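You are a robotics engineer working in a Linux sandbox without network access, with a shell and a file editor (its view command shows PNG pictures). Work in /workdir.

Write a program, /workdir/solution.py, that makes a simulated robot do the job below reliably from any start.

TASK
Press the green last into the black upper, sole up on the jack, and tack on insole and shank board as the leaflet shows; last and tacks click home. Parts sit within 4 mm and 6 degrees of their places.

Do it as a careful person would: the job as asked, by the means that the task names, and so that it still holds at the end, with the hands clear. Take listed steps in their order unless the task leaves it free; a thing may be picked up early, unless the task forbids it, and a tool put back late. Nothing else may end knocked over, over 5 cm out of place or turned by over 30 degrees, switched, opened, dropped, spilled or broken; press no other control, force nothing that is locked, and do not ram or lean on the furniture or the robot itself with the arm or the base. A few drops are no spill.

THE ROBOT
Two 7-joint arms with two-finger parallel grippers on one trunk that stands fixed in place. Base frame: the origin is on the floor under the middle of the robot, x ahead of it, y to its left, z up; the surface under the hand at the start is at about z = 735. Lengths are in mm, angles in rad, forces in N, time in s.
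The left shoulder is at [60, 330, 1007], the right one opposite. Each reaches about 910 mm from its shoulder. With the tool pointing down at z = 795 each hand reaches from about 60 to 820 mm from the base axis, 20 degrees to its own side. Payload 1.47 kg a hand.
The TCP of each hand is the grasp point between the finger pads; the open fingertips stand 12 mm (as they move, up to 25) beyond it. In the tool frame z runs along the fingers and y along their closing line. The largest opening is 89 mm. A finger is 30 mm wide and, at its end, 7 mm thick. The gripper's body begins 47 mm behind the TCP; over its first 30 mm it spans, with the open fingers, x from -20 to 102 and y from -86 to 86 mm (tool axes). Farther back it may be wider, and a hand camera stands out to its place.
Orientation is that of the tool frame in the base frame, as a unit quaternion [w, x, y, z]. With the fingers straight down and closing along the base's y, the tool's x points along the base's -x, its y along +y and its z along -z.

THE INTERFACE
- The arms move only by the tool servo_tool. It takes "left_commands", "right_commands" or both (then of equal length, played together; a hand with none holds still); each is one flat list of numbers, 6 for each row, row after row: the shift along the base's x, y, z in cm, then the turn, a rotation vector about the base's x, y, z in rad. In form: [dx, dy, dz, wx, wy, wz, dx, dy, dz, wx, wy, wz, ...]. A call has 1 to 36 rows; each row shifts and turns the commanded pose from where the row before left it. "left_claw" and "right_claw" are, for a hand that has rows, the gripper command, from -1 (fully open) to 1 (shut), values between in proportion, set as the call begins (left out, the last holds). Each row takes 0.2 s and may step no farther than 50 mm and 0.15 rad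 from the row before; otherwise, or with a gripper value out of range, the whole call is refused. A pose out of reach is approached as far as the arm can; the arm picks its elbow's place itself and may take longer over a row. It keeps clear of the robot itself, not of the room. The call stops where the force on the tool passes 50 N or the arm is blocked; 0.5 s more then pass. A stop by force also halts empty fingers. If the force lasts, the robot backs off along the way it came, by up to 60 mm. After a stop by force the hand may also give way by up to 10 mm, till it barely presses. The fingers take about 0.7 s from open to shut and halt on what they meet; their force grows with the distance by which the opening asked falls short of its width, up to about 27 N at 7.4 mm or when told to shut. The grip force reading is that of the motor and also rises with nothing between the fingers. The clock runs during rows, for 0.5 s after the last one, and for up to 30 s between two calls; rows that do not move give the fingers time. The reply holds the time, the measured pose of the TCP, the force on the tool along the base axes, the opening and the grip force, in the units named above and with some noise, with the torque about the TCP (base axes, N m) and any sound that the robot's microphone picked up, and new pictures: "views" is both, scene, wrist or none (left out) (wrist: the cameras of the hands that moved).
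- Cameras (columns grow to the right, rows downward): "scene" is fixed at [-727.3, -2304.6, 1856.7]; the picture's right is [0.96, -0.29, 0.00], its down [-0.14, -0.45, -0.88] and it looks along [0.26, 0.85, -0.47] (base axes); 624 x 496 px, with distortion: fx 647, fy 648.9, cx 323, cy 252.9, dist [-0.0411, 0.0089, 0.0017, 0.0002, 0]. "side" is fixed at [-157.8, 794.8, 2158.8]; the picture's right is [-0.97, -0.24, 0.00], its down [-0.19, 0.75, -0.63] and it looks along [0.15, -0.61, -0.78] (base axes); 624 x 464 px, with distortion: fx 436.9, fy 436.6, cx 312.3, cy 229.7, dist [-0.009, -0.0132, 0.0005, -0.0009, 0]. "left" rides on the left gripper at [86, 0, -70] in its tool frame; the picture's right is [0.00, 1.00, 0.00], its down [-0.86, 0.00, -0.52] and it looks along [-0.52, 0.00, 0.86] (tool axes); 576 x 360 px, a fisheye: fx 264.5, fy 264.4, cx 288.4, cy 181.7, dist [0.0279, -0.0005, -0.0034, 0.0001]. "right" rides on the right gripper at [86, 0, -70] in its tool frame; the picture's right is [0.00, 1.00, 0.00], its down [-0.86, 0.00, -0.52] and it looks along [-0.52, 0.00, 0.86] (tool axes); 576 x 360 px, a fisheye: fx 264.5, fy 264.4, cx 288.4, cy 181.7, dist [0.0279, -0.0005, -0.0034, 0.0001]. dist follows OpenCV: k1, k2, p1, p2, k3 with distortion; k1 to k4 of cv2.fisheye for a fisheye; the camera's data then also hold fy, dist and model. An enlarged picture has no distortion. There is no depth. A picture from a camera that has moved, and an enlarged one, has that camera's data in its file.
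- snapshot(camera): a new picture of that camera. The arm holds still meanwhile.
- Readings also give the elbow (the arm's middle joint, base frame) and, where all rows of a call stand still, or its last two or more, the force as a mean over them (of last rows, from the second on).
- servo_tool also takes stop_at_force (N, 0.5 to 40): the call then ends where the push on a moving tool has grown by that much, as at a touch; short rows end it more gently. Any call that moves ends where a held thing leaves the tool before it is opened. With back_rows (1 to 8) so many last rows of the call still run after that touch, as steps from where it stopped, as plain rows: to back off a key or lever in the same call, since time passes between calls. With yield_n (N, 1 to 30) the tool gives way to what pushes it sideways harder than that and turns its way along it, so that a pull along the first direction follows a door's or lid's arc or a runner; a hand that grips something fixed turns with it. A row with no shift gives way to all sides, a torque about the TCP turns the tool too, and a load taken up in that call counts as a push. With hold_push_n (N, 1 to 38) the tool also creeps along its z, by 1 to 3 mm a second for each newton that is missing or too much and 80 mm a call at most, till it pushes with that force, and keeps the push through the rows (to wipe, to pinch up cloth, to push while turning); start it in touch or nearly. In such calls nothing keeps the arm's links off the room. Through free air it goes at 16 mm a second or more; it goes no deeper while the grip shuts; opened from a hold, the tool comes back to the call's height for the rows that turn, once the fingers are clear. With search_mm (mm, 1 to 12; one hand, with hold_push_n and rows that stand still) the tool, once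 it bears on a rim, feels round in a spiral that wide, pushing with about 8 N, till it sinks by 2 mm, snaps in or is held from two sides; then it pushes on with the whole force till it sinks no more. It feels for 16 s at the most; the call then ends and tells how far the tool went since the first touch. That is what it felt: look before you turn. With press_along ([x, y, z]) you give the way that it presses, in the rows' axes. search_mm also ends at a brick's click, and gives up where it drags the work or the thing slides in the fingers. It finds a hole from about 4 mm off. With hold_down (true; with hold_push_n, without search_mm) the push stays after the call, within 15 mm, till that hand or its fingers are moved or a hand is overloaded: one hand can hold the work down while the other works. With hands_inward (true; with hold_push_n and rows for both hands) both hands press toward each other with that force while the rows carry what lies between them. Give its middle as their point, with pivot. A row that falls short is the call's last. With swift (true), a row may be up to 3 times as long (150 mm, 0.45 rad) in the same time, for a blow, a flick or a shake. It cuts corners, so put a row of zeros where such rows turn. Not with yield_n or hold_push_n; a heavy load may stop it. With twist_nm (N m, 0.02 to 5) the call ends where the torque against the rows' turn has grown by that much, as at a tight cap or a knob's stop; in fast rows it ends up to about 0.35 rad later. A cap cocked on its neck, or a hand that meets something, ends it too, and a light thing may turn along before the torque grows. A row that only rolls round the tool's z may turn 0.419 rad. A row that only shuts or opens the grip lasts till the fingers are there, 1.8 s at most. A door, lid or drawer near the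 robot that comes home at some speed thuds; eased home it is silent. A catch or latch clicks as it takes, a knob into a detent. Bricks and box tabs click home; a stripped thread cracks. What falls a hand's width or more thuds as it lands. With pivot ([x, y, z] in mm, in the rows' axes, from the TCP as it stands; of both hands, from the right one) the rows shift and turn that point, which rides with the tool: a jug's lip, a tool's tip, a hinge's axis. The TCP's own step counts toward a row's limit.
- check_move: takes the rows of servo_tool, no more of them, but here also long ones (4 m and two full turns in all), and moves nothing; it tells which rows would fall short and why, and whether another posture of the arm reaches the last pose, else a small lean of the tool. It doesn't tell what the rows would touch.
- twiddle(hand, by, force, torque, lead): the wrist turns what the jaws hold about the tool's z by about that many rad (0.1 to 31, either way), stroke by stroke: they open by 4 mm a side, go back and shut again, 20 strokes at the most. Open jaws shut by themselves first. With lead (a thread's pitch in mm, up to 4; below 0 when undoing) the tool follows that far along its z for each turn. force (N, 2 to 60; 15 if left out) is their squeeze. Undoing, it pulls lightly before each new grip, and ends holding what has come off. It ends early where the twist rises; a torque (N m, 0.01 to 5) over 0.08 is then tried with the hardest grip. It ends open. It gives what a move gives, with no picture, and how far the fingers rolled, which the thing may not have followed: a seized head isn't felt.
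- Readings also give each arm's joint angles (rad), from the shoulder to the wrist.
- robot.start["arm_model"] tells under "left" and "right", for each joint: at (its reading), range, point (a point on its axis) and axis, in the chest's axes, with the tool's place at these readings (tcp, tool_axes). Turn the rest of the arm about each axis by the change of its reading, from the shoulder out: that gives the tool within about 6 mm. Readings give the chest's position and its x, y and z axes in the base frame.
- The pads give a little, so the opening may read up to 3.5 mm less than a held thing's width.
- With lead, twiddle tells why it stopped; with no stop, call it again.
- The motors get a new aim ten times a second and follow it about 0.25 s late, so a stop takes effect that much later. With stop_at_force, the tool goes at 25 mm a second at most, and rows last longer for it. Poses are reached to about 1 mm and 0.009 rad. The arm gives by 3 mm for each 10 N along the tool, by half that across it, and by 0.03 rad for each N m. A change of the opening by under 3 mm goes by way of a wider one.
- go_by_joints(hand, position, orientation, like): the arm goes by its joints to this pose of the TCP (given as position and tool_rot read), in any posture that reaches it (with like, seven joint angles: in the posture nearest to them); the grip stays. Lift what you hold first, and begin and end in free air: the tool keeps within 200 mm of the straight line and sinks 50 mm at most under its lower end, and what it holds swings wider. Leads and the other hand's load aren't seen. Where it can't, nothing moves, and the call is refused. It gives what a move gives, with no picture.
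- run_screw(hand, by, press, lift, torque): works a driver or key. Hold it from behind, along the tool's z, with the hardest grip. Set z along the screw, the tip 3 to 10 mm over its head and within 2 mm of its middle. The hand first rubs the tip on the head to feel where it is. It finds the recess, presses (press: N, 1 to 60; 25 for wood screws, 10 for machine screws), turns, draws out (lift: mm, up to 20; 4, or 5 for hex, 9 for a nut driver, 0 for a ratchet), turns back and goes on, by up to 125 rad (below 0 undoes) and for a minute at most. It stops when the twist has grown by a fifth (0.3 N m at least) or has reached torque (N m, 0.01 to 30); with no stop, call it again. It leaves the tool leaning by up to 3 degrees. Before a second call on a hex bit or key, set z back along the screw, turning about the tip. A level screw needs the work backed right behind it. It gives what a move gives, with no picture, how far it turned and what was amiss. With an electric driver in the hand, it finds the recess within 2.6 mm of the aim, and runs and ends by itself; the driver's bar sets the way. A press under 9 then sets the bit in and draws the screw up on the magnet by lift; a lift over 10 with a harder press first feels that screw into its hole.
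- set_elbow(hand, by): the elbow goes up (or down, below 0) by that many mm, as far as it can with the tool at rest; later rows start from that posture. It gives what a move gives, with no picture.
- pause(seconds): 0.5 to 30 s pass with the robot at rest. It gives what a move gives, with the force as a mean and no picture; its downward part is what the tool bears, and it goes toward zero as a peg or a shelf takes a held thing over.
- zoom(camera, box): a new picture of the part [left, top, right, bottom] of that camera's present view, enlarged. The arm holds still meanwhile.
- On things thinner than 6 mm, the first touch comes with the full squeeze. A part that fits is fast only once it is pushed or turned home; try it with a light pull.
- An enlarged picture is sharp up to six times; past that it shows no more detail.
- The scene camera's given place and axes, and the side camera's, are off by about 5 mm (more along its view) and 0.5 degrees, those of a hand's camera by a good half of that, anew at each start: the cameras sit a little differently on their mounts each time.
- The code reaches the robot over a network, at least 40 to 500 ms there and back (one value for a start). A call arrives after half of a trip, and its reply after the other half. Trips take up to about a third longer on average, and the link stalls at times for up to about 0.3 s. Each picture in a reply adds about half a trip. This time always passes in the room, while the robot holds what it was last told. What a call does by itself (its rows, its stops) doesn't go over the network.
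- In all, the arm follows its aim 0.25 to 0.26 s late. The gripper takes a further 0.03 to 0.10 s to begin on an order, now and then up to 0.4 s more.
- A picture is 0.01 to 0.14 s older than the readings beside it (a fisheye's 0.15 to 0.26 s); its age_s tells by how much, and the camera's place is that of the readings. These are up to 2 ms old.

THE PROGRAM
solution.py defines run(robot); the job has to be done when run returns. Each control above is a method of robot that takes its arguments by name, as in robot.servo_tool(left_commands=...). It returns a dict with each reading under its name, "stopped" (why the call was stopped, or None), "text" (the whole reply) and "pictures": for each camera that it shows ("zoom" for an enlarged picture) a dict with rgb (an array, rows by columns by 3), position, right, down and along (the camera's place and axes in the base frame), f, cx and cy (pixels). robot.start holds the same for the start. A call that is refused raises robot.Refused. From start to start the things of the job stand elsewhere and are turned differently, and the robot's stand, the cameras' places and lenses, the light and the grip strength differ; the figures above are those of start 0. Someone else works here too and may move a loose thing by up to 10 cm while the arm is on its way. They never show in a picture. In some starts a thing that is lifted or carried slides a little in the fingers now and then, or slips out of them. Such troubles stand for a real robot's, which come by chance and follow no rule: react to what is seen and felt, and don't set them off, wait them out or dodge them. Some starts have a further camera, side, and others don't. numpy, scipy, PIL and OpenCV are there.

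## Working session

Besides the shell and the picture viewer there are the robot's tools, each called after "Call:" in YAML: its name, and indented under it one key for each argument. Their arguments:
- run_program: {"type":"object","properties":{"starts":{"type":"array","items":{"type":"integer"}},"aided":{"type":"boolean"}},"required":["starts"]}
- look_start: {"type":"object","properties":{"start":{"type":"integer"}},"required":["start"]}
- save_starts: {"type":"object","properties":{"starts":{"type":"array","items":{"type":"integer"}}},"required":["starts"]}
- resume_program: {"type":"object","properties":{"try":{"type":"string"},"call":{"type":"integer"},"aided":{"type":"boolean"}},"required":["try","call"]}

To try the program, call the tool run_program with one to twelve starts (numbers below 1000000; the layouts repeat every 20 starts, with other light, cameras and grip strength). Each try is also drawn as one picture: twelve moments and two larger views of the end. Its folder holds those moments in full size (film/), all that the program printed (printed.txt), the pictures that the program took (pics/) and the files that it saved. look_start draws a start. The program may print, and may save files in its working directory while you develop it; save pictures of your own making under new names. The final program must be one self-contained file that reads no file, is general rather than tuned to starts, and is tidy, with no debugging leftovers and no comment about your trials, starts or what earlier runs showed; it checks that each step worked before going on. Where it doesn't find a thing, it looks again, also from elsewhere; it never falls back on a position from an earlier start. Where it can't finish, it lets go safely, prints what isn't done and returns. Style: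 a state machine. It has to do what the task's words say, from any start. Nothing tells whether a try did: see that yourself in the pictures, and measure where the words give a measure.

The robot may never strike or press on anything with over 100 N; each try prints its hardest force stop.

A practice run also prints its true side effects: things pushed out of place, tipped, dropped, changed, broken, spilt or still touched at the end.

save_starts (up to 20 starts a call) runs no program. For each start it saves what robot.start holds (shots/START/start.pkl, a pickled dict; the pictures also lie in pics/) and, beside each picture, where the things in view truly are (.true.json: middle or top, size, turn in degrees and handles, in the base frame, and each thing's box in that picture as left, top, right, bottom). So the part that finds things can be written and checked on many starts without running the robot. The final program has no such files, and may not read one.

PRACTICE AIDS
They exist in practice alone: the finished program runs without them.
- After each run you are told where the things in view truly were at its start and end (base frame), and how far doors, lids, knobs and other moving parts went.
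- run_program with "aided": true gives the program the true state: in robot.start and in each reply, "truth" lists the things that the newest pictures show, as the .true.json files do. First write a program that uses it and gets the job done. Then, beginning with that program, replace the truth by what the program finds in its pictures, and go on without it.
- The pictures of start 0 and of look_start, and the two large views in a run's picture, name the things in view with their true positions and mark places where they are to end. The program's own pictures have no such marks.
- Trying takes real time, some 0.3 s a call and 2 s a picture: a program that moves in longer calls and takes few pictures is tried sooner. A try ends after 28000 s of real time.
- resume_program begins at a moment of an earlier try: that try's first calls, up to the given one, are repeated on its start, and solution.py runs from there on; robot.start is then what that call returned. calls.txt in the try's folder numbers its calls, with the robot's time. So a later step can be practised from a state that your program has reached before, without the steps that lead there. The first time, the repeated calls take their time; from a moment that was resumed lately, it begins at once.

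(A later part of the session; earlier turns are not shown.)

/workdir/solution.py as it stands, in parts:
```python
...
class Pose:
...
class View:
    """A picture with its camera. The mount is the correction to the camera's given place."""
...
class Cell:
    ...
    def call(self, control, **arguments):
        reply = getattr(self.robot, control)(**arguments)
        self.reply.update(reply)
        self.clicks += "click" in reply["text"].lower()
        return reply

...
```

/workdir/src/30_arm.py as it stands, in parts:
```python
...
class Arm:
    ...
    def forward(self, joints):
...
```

```bash
cd /workdir; ls; ls src dev runs; wc -l src/*.py dev/*.py
```

```text
dev
pics
runs
shots
solution.py
src
start0
tab.py
tmp
dev:
base.py
dbg.py
e1.py
e2.py
e3.py
e4.py
e5.py
e6.py
flip.py
geo.py
kin.py
lib0.py
mkshapes.py
model.py
mont.py
p.sh
vs.py

runs:
002_start1
003_start5
004_start5
005_start5
006_start5
007_start5
008_start5

src:
10_geometry.py
20_shapes.py
22_tables.py
25_hand.py
30_arm.py
35_cell.py
  133 src/10_geometry.py
  146 src/20_shapes.py
   29 src/22_tables.py
   32 src/25_hand.py
  295 src/30_arm.py
   23 src/35_cell.py
   25 dev/base.py
   30 dev/dbg.py
   21 dev/e1.py
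   11 dev/e2.py
   25 dev/e3.py
   23 dev/e4.py
    9 dev/e5.py
   23 dev/e6.py
   31 dev/flip.py
   40 dev/geo.py
   24 dev/kin.py
   77 dev/lib0.py
    9 dev/mkshapes.py
   71 dev/model.py
   11 dev/mont.py
    7 dev/vs.py
 1095 total
```

```bash
cd /workdir; cat src/10_geometry.py src/20_shapes.py src/25_hand.py
```

```text
import functools
import itertools

import cv2
import numpy as np
from scipy import ndimage
from scipy.interpolate import PchipInterpolator
from scipy.optimize import least_squares
from scipy.spatial import cKDTree
from scipy.spatial.transform import Rotation

# ---------------------------------------------------------------- geometry (mm, base frame)

X, Y, Z = np.eye(3)


def unit(v):
    v = np.asarray(v, float)
    return v / np.maximum(np.linalg.norm(v, axis=-1, keepdims=True), 1e-12)


def spin(vector):
    return Rotation.from_rotvec(vector).as_matrix()


def turn(axis, degrees):
    return spin(np.radians(degrees) * unit(axis))


def rotvec(R):
    return Rotation.from_matrix(R).as_rotvec()


def angle(a, b):
    return float(np.degrees(np.arccos(np.clip(unit(a) @ unit(b), -1, 1))))


def heading(v):
    return float(np.degrees(np.arctan2(v[1], v[0])))


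def frame(x, z):
    """The rotation with this z axis whose x axis is as near to x as can be."""
    z = unit(z)
    x = unit(x - z * (z @ x))
    return np.column_stack([x, np.cross(z, x), z])


class Pose:
    def __init__(self, p=(0, 0, 0), R=np.eye(3)):
        self.p, self.R = np.array(p, float), np.array(R, float)

    def __matmul__(self, other):
        if isinstance(other, Pose):
            return Pose(self @ other.p, self.R @ other.R)
        return np.asarray(other, float) @ self.R.T + self.p

    @property
    def inv(self):
        return Pose(-self.R.T @ self.p, self.R.T)

    def shifted(self, by):
        return Pose(self.p + by, self.R)

    def nudged(self, step):
        """Shifted by step[:3] and turned about its origin by step[3:], in the base's axes."""
        return Pose(self.p + step[:3], spin(step[3:]) @ self.R)

    def off(self, other):
        """Distance (mm) and angle (degrees) to another pose."""
        return float(np.linalg.norm(self.p - other.p)), float(np.degrees(np.linalg.norm(rotvec(self.R @ other.R.T))))


class View:
    """A picture with its camera. The mount is the correction to the camera's given place."""

    def __init__(self, picture, mount=Pose(), hands=()):
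        self.rgb, self.hands = np.asarray(picture["rgb"]), list(hands)
        axes = np.column_stack([picture["right"], picture["down"], picture["along"]])
        self.given = Pose(picture["position"], Rotation.from_matrix(axes).as_matrix())
        self.pose = self.given @ mount
        self.f = float(picture["f"])
        self.centre = np.array([picture["cx"], picture["cy"]], float)
        self.fisheye = np.array(picture["dist"], float) if picture.get("model") == "fisheye" else None

    def _bend(self, theta):
        return theta * (1 + sum(k * theta ** (2 * i + 2) for i, k in enumerate(self.fisheye)))

    def project(self, points, pose=None):
        pose = pose or self.pose
        q = (np.asarray(points, float) - pose.p) @ pose.R
        if self.fisheye is None:
            return self.f * q[..., :2] / np.maximum(q[..., 2:], 1) + self.centre
        r = np.maximum(np.linalg.norm(q[..., :2], axis=-1, keepdims=True), 1e-9)
        return self.f * q[..., :2] / r * self._bend(np.minimum(np.arctan2(r, q[..., 2:]), 1.6)) + self.centre

    def rays(self, pixels):
        xy = (np.asarray(pixels, float) - self.centre) / self.f
        r = np.maximum(np.linalg.norm(xy, axis=-1, keepdims=True), 1e-9)
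        if self.fisheye is not None:
            theta = r
            for _ in range(5):
                theta = theta * r / self._bend(theta)
            xy = xy / r * np.tan(np.minimum(theta, 1.5))
        return unit(np.concatenate([xy, np.ones_like(r)], -1)) @ self.pose.R.T

    def on_plane(self, pixels, point, normal=Z):
        d = self.rays(pixels)
        return self.pose.p + d * ((point - self.pose.p) @ normal / (d @ normal))[..., None]

    def scale(self, point):
        """Pixels to the millimetre at a point."""
        q = (np.asarray(point, float) - self.pose.p) @ self.pose.R
        return self.f / max(q[2] if self.fisheye is None else np.linalg.norm(q), 1)

    def shows(self, pixels, margin=2):
        size = np.array(self.rgb.shape[1::-1])
        return np.all((pixels >= margin) & (pixels <= size - 1 - margin), axis=-1)


def sample(image, pixels):
    pixels = np.asarray(pixels, np.float32)
    return cv2.remap(image, pixels[..., 0], pixels[..., 1], cv2.INTER_LINEAR, borderMode=cv2.BORDER_REPLICATE)


def triangulate(views, pixels):
    M, b = np.zeros((3, 3)), np.zeros(3)
    for view, pixel in zip(views, pixels):
        d = view.rays(pixel)
        across = np.eye(3) - np.outer(d, d)
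        M, b = M + across, b + across @ view.pose.p
    return np.linalg.solve(M, b)

# ---------------------------------------------------------------- shapes and how they are fitted to pictures


class Loft:
    """A shoe-shaped solid: x to the toe, z from the sole to the ankle, origin in the middle of the sole.

    Each row of the table is a cross-section from heel to toe: its middle y, the z of its sole and top, and its half
    width at seven levels. The ends give the x of heel and toe at those levels.
    """

    FOOT = np.array([0, 6, 6, 6, 6, 6, 6.0])
    SHARE = np.array([0, 0, 0.2, 0.45, 0.7, 0.9, 1])

    def __init__(self, table, ends):
        table, (back, front) = np.array(table, float), np.array(ends, float)
        at = np.linspace(0, 1, 3 * len(table) - 2)
        rows = PchipInterpolator(np.linspace(0, 1, len(table)), table)(at)
        x = back + (front - back) * (1 - np.cos(np.pi * at[:, None])) / 2
        sole, top, middle, half = rows[:, 1:2], rows[:, 2:3], rows[:, :1], rows[:, 3:]
        z = sole + self.FOOT + self.SHARE * (top - sole - self.FOOT[-1])
        left, right = (np.stack([x, middle + side * half, z], -1) for side in (1, -1))
        self.corners = np.concatenate([left, right[:, ::-1]], 1)
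        step = np.roll(self.corners, -1, 1) - self.corners
        self.points = np.concatenate([self.corners + step * k / 3 for k in range(3)], 1).reshape(-1, 3)

    def mask(self, view, pose):
        rings = np.clip(view.project(pose @ self.corners), -2000, 3000)
        mask = np.zeros(view.rgb.shape[:2], np.uint8)
        for a, b in zip(rings, rings[1:]):
            fill(mask, np.concatenate([a, b]))
        return mask

    def outline(self, view, pose, mask):
        """The points on the silhouette (their numbers) and the outward normals in the picture."""
        contours = cv2.findContours(mask, cv2.RETR_EXTERNAL, cv2.CHAIN_APPROX_NONE)[0]
        edge = max(contours, key=len)[:, 0].astype(float) if contours else np.zeros((0, 2))
        normal = unit((np.roll(edge, -5, 0) - np.roll(edge, 5, 0))[:, ::-1] * [-1, 1])
        keep = view.shows(edge, 6) & (np.arange(len(edge)) % 5 == 0)
        edge, normal = edge[keep], normal[keep]
        pixels = view.project(pose @ self.points)
        near = cKDTree(pixels).query(edge, 5)[1]
        outmost = np.einsum("ikj,ij->ik", pixels[near], normal).argmax(1)
        return near[np.arange(len(near)), outmost], normal


def fill(mask, pixels):
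    cv2.fillConvexPoly(mask, cv2.convexHull(np.round(pixels * 8).astype(np.int32)), 1, cv2.LINE_8, 3)


def disc(radius):
    size = 2 * max(1, int(round(radius))) + 1
    return cv2.getStructuringElement(cv2.MORPH_ELLIPSE, (size, size))


def tones(rgb):
    """Brightness, and red and blue against green, all as logarithms."""
    log = np.log(cv2.GaussianBlur(rgb.astype(np.float32), (0, 0), 0.8) + 6)
    return np.dstack([log[..., 1], log[..., 0] - log[..., 1], log[..., 2] - log[..., 1]])


def likeness(view, mask, hidden, margin):
    """For each pixel, how much more its colour belongs to the inside of the mask than to its surroundings."""
    cells = np.clip((tones(view.rgb) - [1.7, -0.6, -0.6]) / [0.125, 0.0375, 0.0375], 0, 31).astype(int)
    cells = cells @ [1024, 32, 1]
    inside = cv2.erode(mask, disc(margin / 2)) > hidden
    around = cv2.dilate(mask, disc(margin + 14)) > cv2.dilate(mask, disc(margin / 2)) + hidden
    share = []
    for region in (inside, around):
        counts = np.bincount(cells[region], minlength=32**3).reshape(32, 32, 32) / max(region.sum(), 1)
        share.append(ndimage.gaussian_filter(counts, (1.0, 0.7, 0.7)).ravel())
    return ((share[0] + 1e-6) / (share[0] + share[1] + 6e-6)).astype(np.float32)[cells]


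def find_edges(view, like, pixels, normal, reach):
    """Where, along each normal, the thing's colour ends; and how clearly."""
    steps = np.arange(-reach - 6, reach + 7)
    line = pixels[:, None] + normal[:, None] * steps[:, None]
    total = np.cumsum(sample(like, line), 1)
    drop = (2 * total[:, 5:-6] - total[:, :-11] - total[:, 10:-1])[:, : 2 * reach + 2] / 5
    where = steps[5:-6][: 2 * reach + 2] + 0.5
    best = (drop * np.exp(-0.35 * (where / reach) ** 2)).argmax(1)
    rows = np.arange(len(best))
    fine = where[best][:, None] + np.arange(-3, 3.1, 0.5)
    colour = sample(view.rgb.astype(np.float32), pixels[:, None] + normal[:, None] * fine[..., None])
    slope = np.linalg.norm(colour[:, 2:] - colour[:, :-2], axis=-1) ** 3 + 1e-6
    return (slope * fine[:, 1:-1]).sum(1) / slope.sum(1), np.clip(drop[rows, best] * 2 - 0.3, 0, 1)


def hidden_by(view, solids):
    hidden = np.zeros(view.rgb.shape[:2], np.uint8)
    for corners in solids:
        if ((corners - view.pose.p) @ view.pose.R[:, 2]).min() > 5:
            fill(hidden, np.clip(view.project(corners), -2000, 3000))
    return hidden


def match_outline(shape, view, pose, hidden, reach_mm, like=None):
    """Pairs the silhouette's points with edges in the picture."""
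    reach = int(max(3, reach_mm * view.scale(pose.p)))
    mask = shape.mask(view, pose)
    if like is None:
        like = likeness(view, mask, hidden, min(reach, 14))
    index, normal = shape.outline(view, pose, mask)
    pixels = view.project(pose @ shape.points[index])
    keep = view.shows(pixels, 4)
    keep[keep] = hidden[pixels[keep, 1].astype(int), pixels[keep, 0].astype(int)] == 0
    index, normal, pixels = index[keep], normal[keep], pixels[keep]
    if len(index) == 0:
        return index, normal, pixels, np.zeros(0), like
    along, weight = find_edges(view, like, pixels, normal, reach)
    return index, normal, pixels + normal * along[:, None], weight, like


def fit_shape(shape, views, pose, leeway, reach=(12, 8, 5, 3, 2), solids=()):
    """Moves the pose till the silhouette lies on the edges in all views.

    The leeway says how far the pose is expected to move along and about the base's axes (mm, degrees).
    Returns the pose and the share of the visible silhouette that lies on an edge.
    """
    leeway = np.array(leeway, float) * np.r_[np.ones(3), np.full(3, np.pi / 180)]
    hidden = [hidden_by(view, list(solids) + view.hands) for view in views]
    first, step, agree = pose, np.zeros(6), 0.0
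    for reach_mm in reach:
        likes = [None] * len(views)
        for _ in range(2):
            matches = [match_outline(shape, v, pose, h, reach_mm, k) for v, h, k in zip(views, hidden, likes)]
            likes = [m[4] for m in matches]
            weight = np.concatenate([m[3] for m in matches])
            if weight.sum() < 10:
                return pose, 0.0

            def misses(step):
                moved = first.nudged(step)
                return np.concatenate([
                    ((v.project(moved @ shape.points[i]) - edge) * normal).sum(1) / v.scale(moved.p)
                    for v, (i, normal, edge, _, _) in zip(views, matches)])

            for _ in range(4):
                miss = misses(step)
                J = np.column_stack([(misses(step + 1e-4 * e) - miss) / 1e-4 for e in np.eye(6)])
                w = 0.3 * weight / (1 + (miss / (0.3 + reach_mm / 4)) ** 2) ** 2
                step = step - np.linalg.solve(J.T * w @ J + np.diag(leeway**-2), J.T * w @ miss + step / leeway**2)
            pose = first.nudged(step)
            agree = float(np.mean((np.abs(misses(step)) < 1.5) & (weight > 0.2)))
    return pose, agree

# ---------------------------------------------------------------- the gripper

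OPEN = 89.0
DOWNWARD = np.diag([1.0, -1.0, -1.0])  # fingers down, closing along y, the camera on the far side
CAMERA_TILT = 31.15
CAMERA = Pose([86, 0, -69], turn(Y, -CAMERA_TILT) @ turn(Z, 90))


def box(x, y, z):
    return np.array(list(itertools.product(x, y, z)), float)


def tip_reach(gap):
    """How far the fingertips stand beyond the TCP: the fingers swing forward on their links as they close."""
    return float(np.sqrt(55**2 - (gap / 2 - 9) ** 2) - 30)


def hand_solids(gap, camera=True):
    """The gripper as boxes in the tool frame."""
    tip, half = tip_reach(gap), gap / 2
    solids = [box((-22, 22), (-52, 52), (-80, -47)), box((-40, 40), (-52, 52), (-150, -80))]
    for s in (1, -1):
        solids += [box((-15.5, 15.5), (s * half, s * (half + 7)), (tip - 40, tip)),
                   box((-10, 10), (s * half, s * (half + 13)), (tip - 42, tip - 8)),
                   box((-13, 13), (s * half, s * (half + 27)), (tip - 58, tip - 36)),
                   np.vstack([box((-13, 13), (s * half, s * (half + 36)), (tip - 50,)),
                              box((-13, 13), (s * 15, s * 62), (-80,))])]
    if camera:
        solids += [box((-58, -30), (-20, 20), (-125, -72)), box((74, 108), (-16, 16), (-98, -60)),
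                   np.vstack([box((74, 88), (-8, 8), (-86,)), box((25, 42), (-8, 8), (-125,))])]
    return solids
```

```bash
cd /workdir; cat src/30_arm.py src/35_cell.py dev/dbg.py dev/e6.py dev/base.py dev/vs.py dev/p.sh
```

```text
def surface_points(solids, spacing=9.0):
    """Points along all lines between the corners of each solid."""
    points = []
    for corners in solids:
        for a, b in itertools.combinations(corners, 2):
            points.append(np.linspace(a, b, int(np.linalg.norm(b - a) / spacing) + 2))
    points = np.concatenate(points)
    return points[np.unique(np.round(points / 3), axis=0, return_index=True)[1]]


@functools.lru_cache(maxsize=None)
def hand_points(gap):
    return surface_points(hand_solids(gap))


# ---------------------------------------------------------------- the arms


class Trouble(Exception):
    """A step did not go as it should; the state machine decides what to do about it."""


class Block:
    """A box in the room. Its back may lean: the front face then slopes away by so much per mm of height."""

    def __init__(self, pose, x, y, z, lean=0.0):
        self.inv, self.lean = pose.inv, lean
        self.low, self.high = np.array([x, y, z], float).T

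    def distance(self, points):
        q = self.inv @ points
        out = np.maximum(self.low - q, q - self.high)
        if self.lean:
            slope = (self.low[0] + self.lean * (q[:, 2] - self.low[2]) - q[:, 0]) / np.hypot(1, self.lean)
            out[:, 0] = np.maximum(out[:, 0], slope)
        return np.linalg.norm(np.maximum(out, 0), axis=1) + np.minimum(out.max(1), 0)


class Arm:
    REST = np.array([0, 0, 0, 1.5, 0, 1.2, 0])

    def __init__(self, cell, name):
        self.cell, self.name = cell, name
        start = cell.robot.start
        model = start["arm_model"][name]
        chest = Pose(start["chest position"], np.transpose(start["chest axes"]))
        self.zero, (self.low, self.high) = np.array(model["at"]), np.transpose(model["range"])
        self.pivots, self.axes = chest @ model["point"], unit(np.array(model["axis"]) @ chest.R.T)
        self.tool = chest @ Pose(model["tcp"], Rotation.from_matrix(np.transpose(model["tool_axes"])).as_matrix())
        self.cross = np.array([np.cross(np.eye(3), a) for a in self.axes])
        self.mount = Pose()
        self.load = None

    def reading(self, key):
        return np.array(self.cell.reply[f"{self.name}_{key}"], float)

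    @property
    def pose(self):
        return Pose(self.reading("position"), Rotation.from_quat(np.roll(self.reading("tool_rot"), -1)).as_matrix())

    @property
    def joints(self):
        return self.reading("joint angles")

    @property
    def gap(self):
        return float(self.reading("finger_gap"))

    @property
    def other(self):
        return self.cell.left if self is self.cell.right else self.cell.right

    # -- kinematics

    def forward(self, joints):
        by = (joints - self.zero)[:, None, None]
        turns = np.eye(3) + np.sin(by) * self.cross + (1 - np.cos(by)) * self.cross @ self.cross
        R, t, pivots, axes = np.eye(3), np.zeros(3), np.zeros((7, 3)), np.zeros((7, 3))
        for i in range(7):
            pivots[i], axes[i] = R @ self.pivots[i] + t, R @ self.axes[i]
            R = R @ turns[i]
            t = pivots[i] - R @ self.pivots[i]
        return Pose(R @ self.tool.p + t, R @ self.tool.R), pivots, axes

    def inverse(self, goal, joints, settle=0):
        """Joint angles for a pose, found from the given ones; for some steps they are drawn toward a tidy posture."""
        for step in range(settle + 20):
            pose, pivots, axes = self.forward(joints)
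            miss = np.r_[(goal.p - pose.p) / 300, rotvec(goal.R @ pose.R.T)]
            if step >= settle and np.abs(miss).max() < 2e-3:
                return joints
            J = np.vstack([np.cross(axes, pose.p - pivots).T / 300, axes.T])
            inverse = J.T @ np.linalg.inv(J @ J.T + 1e-3 * np.eye(6))
            move = inverse @ miss
            if step < settle:
                pull = (self.REST - joints) * [0.3, 0.1, 0.5, 0, 0.15, 0.1, 0.1]
                move += pull - inverse @ J @ pull
            joints = np.clip(joints + move * min(1, 0.5 / np.abs(move).max()), self.low + 0.05, self.high - 0.05)
        return None

    def ease(self, joints):
        """How far (rad) a posture is from the joints' stops, a straight arm and a straight wrist."""
        _, pivots, axes = self.forward(joints)
        return min((joints - self.low).min(), (self.high - joints).min(), joints[3] - 0.3, joints[5] - 0.15)

    def posture(self, goal):
        """An easy posture for the pose, elbow up, or None."""
        out = goal.p - 200 * goal.R[:, 2] - self.pivots[0]
        sign = self.axes[0][2]
        swing = np.arctan2(out[1], out[0])
        level = turn(Z, -np.degrees(swing)) @ goal.R
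        for roll in (0.0, 1.0):
            seed = self.REST + [sign * swing, 0, 0, 0.5, roll * sign * np.sign(level[1, 2]) * 1.4, 0, 0]
            tool = self.forward(seed)[0]
            about = rotvec(goal.R @ tool.R.T) @ self.forward(seed)[2][6]
            seed[6] = np.clip(about, -2.8, 2.8)
            joints = self.inverse(goal, seed, settle=14)
            if joints is not None and self.ease(joints) > 0.12:
                return joints
        return None

    def follow(self, poses, joints):
        """The postures along a line of poses, or None where the arm cannot follow it with ease."""
        path = []
        for pose in poses:
            joints = self.inverse(pose, joints)
            if joints is None or self.ease(joints) < 0.04:
                return None
            path.append(joints)
        return path

    # -- clearance

    def links(self, joints):
        """Balls (middles, radii) that stand for the arm from the shoulder to the gripper's body."""
        pose, pivots, axes = self.forward(joints)
        spine = [pivots[1], pivots[3], pivots[4] - 0 * axes[4], pivots[6], pose.p - 125 * pose.R[:, 2]]
        middles = np.concatenate([np.linspace(a, b, n) for a, b, n in zip(spine, spine[1:], (5, 8, 3, 2))])
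        return middles, np.r_[np.full(5, 70), np.linspace(70, 55, 8), np.full(3, 52), 48, 45]

    def clearance(self, joints, gap=None, partner=True):
        """The least distance from the arm, the hand and its load to the room and the other arm."""
        pose = self.forward(joints)[0]
        points = hand_points(int(self.gap if gap is None else gap))[::3]
        points = pose @ (points if self.load is None else np.vstack([points, self.load]))
        middles, radii = self.links(joints)
        everything, size = np.vstack([points, middles]), np.r_[np.zeros(len(points)), radii]
        least = (self.cell.distance(everything) - size).min()
        if partner:
            theirs, their_size = self.other.balls()
            apart = np.linalg.norm(everything[::2, None] - theirs, axis=-1) - their_size - size[::2, None]
            least = min(least, apart.min())
        return float(least)

    def balls(self):
        middles, radii = self.links(self.joints)
        points = hand_points(int(self.gap))[::12]
        points = self.pose @ (points if self.load is None else np.vstack([points, self.load[::3]]))
        return np.vstack([middles, points]), np.r_[radii, np.full(len(points), 8.0)]

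    # -- motion

    def line(self, goal, start=None, step=40.0, swing=0.13):
        start = start or self.pose
        shift, about = goal.p - start.p, rotvec(goal.R @ start.R.T)
        count = int(np.ceil(max(np.linalg.norm(shift) / step, np.linalg.norm(about) / swing, 1)))
        shares = np.arange(1, count + 1) / count
        if count > 3:
            shares = np.cumsum(np.r_[0.3, 0.7, np.ones(count - 2), 0.7, 0.3]) / count
        return [start.nudged(s * np.r_[shift, about]) for s in shares]

    def play(self, poses, **options):
        """Sends the poses as rows. Returns why the arm was stopped, or None."""
        rows = [np.r_[(b.p - a.p) / 10, rotvec(b.R @ a.R.T)] for a, b in zip([self.pose] + poses, poses)]
        for i in range(0, len(rows), 36):
            reply = self.cell.call("servo_tool", **{f"{self.name}_commands": np.ravel(rows[i:i + 36]).tolist()}, **options)
            if reply["stopped"]:
                return reply["stopped"]
        return None

    def glide(self, goal, step=40.0, swing=0.13):
        """A straight move through free air."""
        stopped = self.play(self.line(goal, step=step, swing=swing))
        if stopped or self.pose.off(goal)[0] > 8:
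            raise Trouble(f"the {self.name} arm did not get where it should ({stopped})")

    def feel(self, goal, force, step=5.0):
        """A slow straight move that ends at a touch. Returns whether it did."""
        return self.play(self.line(goal, step=step), stop_at_force=force) is not None

    def trim(self, goal):
        """Takes out the millimetre by which a move falls short."""
        for _ in range(3):
            far, turned = self.pose.off(goal)
            if far < 0.3 and turned < 0.3:
                break
            self.play(self.line(goal, step=10))

    def claw(self, gap, rows=1):
        """Opens or shuts the fingers to this gap; 0 is the full squeeze."""
        order = float(np.clip(1 - 2 * gap / OPEN, -1, 1))
        self.cell.call("servo_tool", **{f"{self.name}_commands": [0.0] * 6 * rows, f"{self.name}_claw": order})

    def weigh(self):
        self.cell.call("pause", seconds=0.8)
        return self.reading("wrist_force")

    def route(self, goal, joints, margin):
        """Postures from here to the goal whose straight connections keep clear: direct, or by way of raised ones."""
        here = self.joints
        least = min(margin, self.clearance(here) - 1, self.clearance(joints) - 1)

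        def free(a, b):
            count = int(np.abs(b - a).max() / 0.09) + 2
            floor = min(self.forward(a)[0].p[2], self.forward(b)[0].p[2]) - 45
            return all(self.forward(q)[0].p[2] > floor and self.clearance(q) > least for q in np.linspace(a, b, count))

        if free(here, joints):
            return [joints]
        home = self.posture(self.home)
        ups = [[self.inverse(p.shifted([-back, 0, rise]), q) for rise, back in ((60, 0), (130, 30), (200, 80))]
               for p, q in ((self.pose, here), (goal, joints))]
        outs = [here] + [q for q in ups[0] if q is not None and free(here, q)]
        ins = [joints] + [q for q in ups[1] if q is not None and free(q, joints)]
        for via in ([], [home]):
            for a, b in itertools.product(outs, ins):
                chain = [a] + via + [b]
                if all(free(p, q) for p, q in zip(chain, chain[1:])):
                    return [q for q in chain if q is not here and q is not joints] + [joints]
        return None

    def travel(self, goal, joints=None, margin=20.0):
        """A long move, by the joints, that keeps clear of the room and the other arm."""
        joints = self.posture(goal) if joints is None else joints
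        route = None if joints is None else self.route(goal, joints, margin)
        if route is None:
            raise Trouble(f"the {self.name} arm has no way to {np.round(goal.p)}")
        for q in route:
            pose = goal if q is joints else self.forward(q)[0]
            try:
                reply = self.cell.call("go_by_joints", hand=self.name, position=pose.p.tolist(), like=q.tolist(),
                                       orientation=np.roll(Rotation.from_matrix(pose.R).as_quat(), 1).tolist())
                stopped = reply["stopped"]
            except self.cell.robot.Refused:
                count = int(np.abs(q - self.joints).max() / 0.04) + 2
                stopped = self.play([self.forward(k)[0] for k in np.linspace(self.joints, q, count)[1:-1]] + [pose])
            if stopped or self.pose.off(pose)[0] > 10:
                raise Trouble(f"the {self.name} arm was stopped on its way ({stopped})")

    @property
    def home(self):
        return Pose([360, 1.15 * self.pivots[0][1], 1060], DOWNWARD)

    def park(self):
        if self.pose.off(self.home)[0] > 20:
            self.travel(self.home)

    # -- the hand's camera

    def picture(self, target=None, radius=None):
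        """The camera's whole picture, or an enlargement of a ball round the target."""
        hands = [arm.pose @ solid for arm in (self, self.other) for solid in hand_solids(arm.gap)[2:10]]
        if target is None:
            picture = self.cell.call("snapshot", camera=self.name)["pictures"][self.name]
        else:
            lens = self.cell.robot.start["pictures"][self.name]
            whole = View(lens)
            whole.pose = self.pose @ CAMERA @ self.mount
            half = int(np.clip(radius * whole.scale(target), 24, 175))
            size = np.array(whole.rgb.shape[1::-1])
            u, v = (int(c) for c in np.clip(whole.project(target), half, size - half))
            picture = self.cell.call("zoom", camera=self.name, box=[u - half, v - half, u + half, v + half])["pictures"]["zoom"]
        return View(picture, self.mount, hands)

    def viewpoint(self, target, distance, tilt, azimuth, rolls=(0, 45, -45, 90, -90, 135, -135, 180), margin=25.0):
        """A pose and posture from which the camera sees the target: so far off, tilted from above toward the azimuth."""
        toward = turn(Z, azimuth) @ X
        for roll in rolls:
            R = turn(np.cross(Z, toward), tilt) @ turn(Z, roll) @ DOWNWARD @ turn(Y, CAMERA_TILT)
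            pose = Pose(target - R @ (CAMERA.p + distance * CAMERA.R[:, 2]), R)
            joints = self.posture(pose)
            if joints is not None and self.clearance(joints) > margin:
                return pose, joints
        return None

    def look(self, target, radius, distance, directions, **options):
        """Goes to the first direction (tilt, azimuth) that can be taken up, and enlarges the target from there."""
        for tilt, azimuth in directions:
            found = self.viewpoint(target, distance, tilt, azimuth, **options)
            if found and self.route(*found, 20.0):
                self.travel(*found)
                return self.picture(target, radius)
        raise Trouble(f"the {self.name} camera cannot get a view of {np.round(target)}")


class Cell:
    """The robot, its latest readings, and what is known of the room."""

    def __init__(self, robot):
        self.robot, self.reply, self.clicks = robot, dict(robot.start), 0
        self.left, self.right = Arm(self, "left"), Arm(self, "right")
        self.bench = 735.0
        self.blocks = {}

    def call(self, control, **arguments):
        reply = getattr(self.robot, control)(**arguments)
        self.reply.update(reply)
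        self.clicks += "click" in reply["text"].lower()
        return reply

    def distance(self, points, without=()):
        least = points[:, 2] - self.bench
        for name, blocks in self.blocks.items():
            for block in () if name in without else blocks:
                least = np.minimum(least, block.distance(points))
        return least


# ---- development only
import pickle as _pk
np.set_printoptions(precision=2,suppress=True,linewidth=200)
_n=[0]; _truth={}
_call=Cell.call
def _logged(self,control,**a):
    r=_call(self,control,**a); _n[0]+=1
    if r.get('truth') is not None and r.get('pictures'):
        seen={}
        for t in r['truth']: seen.setdefault(t['name'],[]).append(t)
        _truth.update(seen)
    snd=[l for l in r['text'].split('\n') if any(w in l.lower() for w in('sound','click','thud','heard','felt'))]
    if r['stopped'] or snd: print('   [%d t%.0f %s]'%(_n[0],r['time_s'],control),(r['stopped'] or '')[:110],snd)
    return r
Cell.call=_logged
_pic=Arm.picture
def _saved(self,*a,**k):
    v=_pic(self,*a,**k); v.n=_n[0]; v.arm=self.name
    v.tools={h.name:(h.pose.p,h.pose.R,h.gap) for h in(self,self.other)}; v.truth=dict(_truth)
    d=dict(v.__dict__); d['given']=(v.given.p,v.given.R); d['pose']=(v.pose.p,v.pose.R); d['rgb']=cv2.imencode('.png',v.rgb)[1]
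    _pk.dump(d,open('v%04d.pkl'%_n[0],'wb')); return v
Arm.picture=_saved
def show(a,tag=''):
    print(tag,a.name,a.pose.p,'F',a.reading('wrist_force'),'T',a.reading('torque'),'gap',a.gap,a.reading('grasp_force'))
def tr(*names):
    for n in names:
        for t in _truth.get(n,[]): print('   truth',n,t['centre'],t['yaw'],t['tilt'],t['foot_top_z'])
def ps(P): return '%s r%s'%(P.p.round(1),np.degrees(rotvec(P.R)).round(1))
def psu(P): return '%s r%s'%(P.p.round(1),np.degrees(rotvec(P.R@DOWNWARD)).round(1))
def run(robot):
    c=Cell(robot); L,R=c.left,c.right
    k=[2.12,1.43,3.44,-0.21,0.23,-0.2,-2.11,-0.25,8.04,-0.24,0.17,-0.33]
    R.mount=Pose(k[:3],spin(np.radians(k[3:6]))); L.mount=Pose(k[6:9],spin(np.radians(k[9:])))
    goal=Pose([507,154.5,859],DOWNWARD)
    c.blocks['jack']=[Block(goal,(-135,135),(-55,55),(0,130))]
    held=Pose([19.5,5,-1],turn(Y,3))
    R.glide(goal.shifted([0,0,110])@held.inv,step=25)
    P=R.pose@held
    vs=[L.look(P@[0,0,30],150,300,[d]) for d in((80,90),(50,90))]
    P,a=fit_shape(LAST,vs,P,[10,10,10,5,5,5]); held=R.pose.inv@P; print(ps(held),a); tr('tack-holed last'); print(P@[0,0,42.5],psu(P))
    R.glide(goal.shifted([0,0,50])@held.inv,step=15); L.picture(goal.p,150); tr('tack-holed last','moulded upper')
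    R.weigh(); show(R)
    print(R.feel(goal@held.inv,3)); show(R); L.picture(goal.p,150); tr('tack-holed last','moulded upper')
    R.claw(OPEN); show(R); L.picture(goal.p,150); tr('tack-holed last','moulded upper')
    R.glide(R.pose.shifted([0,0,60])); R.claw(0); show(R)
    R.glide(Pose(goal.p+[-40,0,50],DOWNWARD))
    for f in(3,5,5,5,5,5):
        print(R.feel(Pose(goal.p+[-40,0,5],DOWNWARD),f,step=2)); show(R);L.picture(goal.p,150); tr('tack-holed last','moulded upper')
    print(c.reply['text'])
    R.glide(R.pose.shifted([0,0,100])); R.park()
    for d in((0,0),(30,90),(30,180)): L.look(goal.p,140,260,[d])
    tr('tack-holed last','moulded upper')
import pickle,glob,json,sys
import numpy as np
np.set_printoptions(precision=2,suppress=True,linewidth=200)
for _f in sorted(glob.glob('/workdir/src/*.py')): exec(compile(open(_f).read(),_f,'exec'))
def load(f): return pickle.load(open(f,'rb'))
def mount6(c): return Pose(c[:3],spin(c[3:6]))
def grid(ims,cols,sc=1,out='/workdir/tmp/m.png'):
    ims=[cv2.resize(i,None,fx=sc,fy=sc,interpolation=cv2.INTER_AREA if sc<1 else cv2.INTER_CUBIC) for i in ims]
    H=max(i.shape[0] for i in ims);W=max(i.shape[1] for i in ims)
    ims=[cv2.copyMakeBorder(i,0,H-i.shape[0],0,W-i.shape[1],0) for i in ims]
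    while len(ims)%cols: ims.append(np.zeros_like(ims[0]))
    cv2.imwrite(out,np.vstack([np.hstack(ims[i:i+cols]) for i in range(0,len(ims),cols)])[...,::-1])
def gam(rgb,g=.7): return (255*(rgb/255.)**g).astype(np.uint8)
def dots(im,uv,col=(255,0,0),r=1):
    for u in np.asarray(uv).reshape(-1,2):
        if np.abs(u).max()<1e4: cv2.circle(im,(int(round(u[0]*16)),int(round(u[1]*16))),int(r*16),col,-1,cv2.LINE_AA,4)
def qR(q): return Rotation.from_quat([q[1],q[2],q[3],q[0]]).as_matrix()
def tool(c,h): return Pose(c[h+'_position'],qR(c[h+'_tool_rot']))
def lv(run,n):
    f=glob.glob('/workdir/runs/%03d_*/v%04d.pkl'%(run,n))[0] if isinstance(run,int) else run
    d=load(f); v=View.__new__(View); v.__dict__.update(d); v.rgb=cv2.imdecode(d['rgb'],1); v.given=Pose(*d['given']); v.pose=Pose(*d['pose']); return v
def lvs(run): return [lv(f,0) for f in sorted(glob.glob('/workdir/runs/%03d_*/v[0-9][0-9][0-9][0-9].pkl'%run))]
def lab(im,t): im=np.ascontiguousarray(im); cv2.putText(im,str(t),(4,22),0,.8,(255,255,0),2); return im
def ps(P): return '%s r%s'%(P.p.round(1),np.degrees(rotvec(P.R)).round(1))
def psu(P): return '%s r%s'%(P.p.round(1),np.degrees(rotvec(P.R@DOWNWARD)).round(1))
# vs.py run cols scale [n ...|a-b]
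exec(open('/workdir/dev/base.py').read())
V=lvs(int(sys.argv[1])); sel=[]
for a in sys.argv[4:]:
    a=[int(x) for x in a.split('-')]; sel+=range(a[0],a[-1]+1)
if sel: V=[v for v in V if v.n in sel]
grid([lab(gam(v.rgb,.8),'%d %s'%(v.n,v.arm[0])) for v in V],int(sys.argv[2]),float(sys.argv[3]))
#!/bin/bash
# short print of a run's log
sed -e "s/'name': //; s/'size': \[[^]]*\], //; s/ None \[\]//; s/, /,/g" $1/printed.txt | cut -c1-${2:-220}
```

```bash
cd /workdir; cat src/*.py dev/dbg.py dev/e6.py > solution.py; python3 -c "import ast;ast.parse(open('solution.py').read())"; tail -5 runs/008_start5/calls.txt | cut -c1-200
```

```text
133 224.7 s go_by_joints
134 225.1 s zoom
135 227.9 s go_by_joints
136 230.0 s servo_tool
137 230.4 s snapshot
```

Call:
resume_program:
  try: "008_start5"
  call: 137
  aided: true

```text
start 5: the program crashed; ended at 235 s after 2 calls; force stops 0; side effects: wl last is still touched; picture: runs/009_start5/film.png
truly, at the start (base frame, mm): moulded upper middle [498.0, 289.0, 773.0], turned 4.0 degrees; punched insole middle [500.0, 20.0, 750.0], turned 0.0 degrees; shank board middle [445.0, -70.0, 750.0], turned 0.0 degrees; tack-holed last middle [451.0, 416.0, 777.0], turned -2.0 degrees; insole tack middle [331.0, 73.0, 741.0], turned -45.0 degrees; insole tack middle [460.0, -149.0, 757.0], turned 92.0 degrees; insole tack middle [557.0, 91.0, 745.0], turned -40.0 degrees; tack block middle [460.0, -149.0, 746.0], turned -88.0 degrees; steel shank strip middle [410.0, -238.0, 750.0], turned 0.0 degrees; insole rest middle [500.0, -15.0, 742.0], turned -90.0 degrees; cork filler middle [535.0, -238.0, 751.0], turned 0.0 degrees; chestnut lift middle [370.0, -325.0, 752.0], turned 0.0 degrees; ribbed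 heel tip middle [448.0, -325.0, 753.0], turned -90.0 degrees; tan lift middle [524.0, -325.0, 752.0], turned 0.0 degrees; lasting leaflet middle [797.0, 163.0, 868.0], turned -96.0 degrees; soling parts board middle [485.0, -340.0, 742.0], turned -90.0 degrees
truly, at the end (base frame, mm): moulded upper middle [509.0, 154.0, 820.0], turned 0.0 degrees; punched insole middle [500.0, 20.0, 750.0], turned 0.0 degrees; shank board middle [445.0, -70.0, 750.0], turned 0.0 degrees; tack-holed last middle [510.0, 156.0, 925.0], turned 1.0 degrees; insole tack middle [331.0, 73.0, 741.0], turned -45.0 degrees; insole tack middle [460.0, -149.0, 757.0], turned 92.0 degrees; insole rest middle [500.0, -15.0, 742.0], turned -90.0 degrees; lasting leaflet middle [797.0, 163.0, 868.0], turned -96.0 degrees; tack block middle [460.0, -149.0, 746.0], turned -88.0 degrees
Traceback (most recent call last):
  File "solution.py", line 698, in run
    vs=[L.look(P@[0,0,30],150,300,[d]) for d in((80,90),(50,90))]
        ~~~~~~^^^^^^^^^^^^^^^^^^^^^^^^
  File "solution.py", line 633, in look
    return self.picture(target, radius)
           ~~~~~~~~~~~~^^^^^^^^^^^^^^^^
  File "solution.py", line 677, in _saved
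    v=_pic(self,*a,**k); v.n=_n[0]; v.arm=self.name
  File "solution.py", line 607, in picture
    lens = self.cell.robot.start["pictures"][self.name]
           ~~~~~~~~~~~~~~~~~~~~~~~~~~~~~~~~~^^^^^^^^^^^
KeyError: 'left'
```

```bash
cd /workdir; python3 - <<'E'
import re
s=open('src/30_arm.py').read()
s=s.replace("""            lens = self.cell.robot.start["pictures"][self.name]
            whole = View(lens)
""","""            self.lens = self.lens or self.cell.call("snapshot", camera=self.name)["pictures"][self.name]
            whole = View(self.lens)
""")
s=s.replace("""        self.mount = Pose()
        self.load = None
""","""        self.lens = start["pictures"].get(name)
        self.mount = Pose()
        self.load = None
""")
s=s.replace("pivots[4] - 0 * axes[4]","pivots[4]").replace("""        pose, pivots, axes = self.forward(joints)
        spine""","""        pose, pivots, _ = self.forward(joints)
        spine""").replace("""        _, pivots, axes = self.forward(joints)
        return min(""","""        return min(""")
open('src/30_arm.py','w').write(s)
E
cat src/*.py dev/dbg.py dev/e6.py > solution.py
```

```text
(no output)
```

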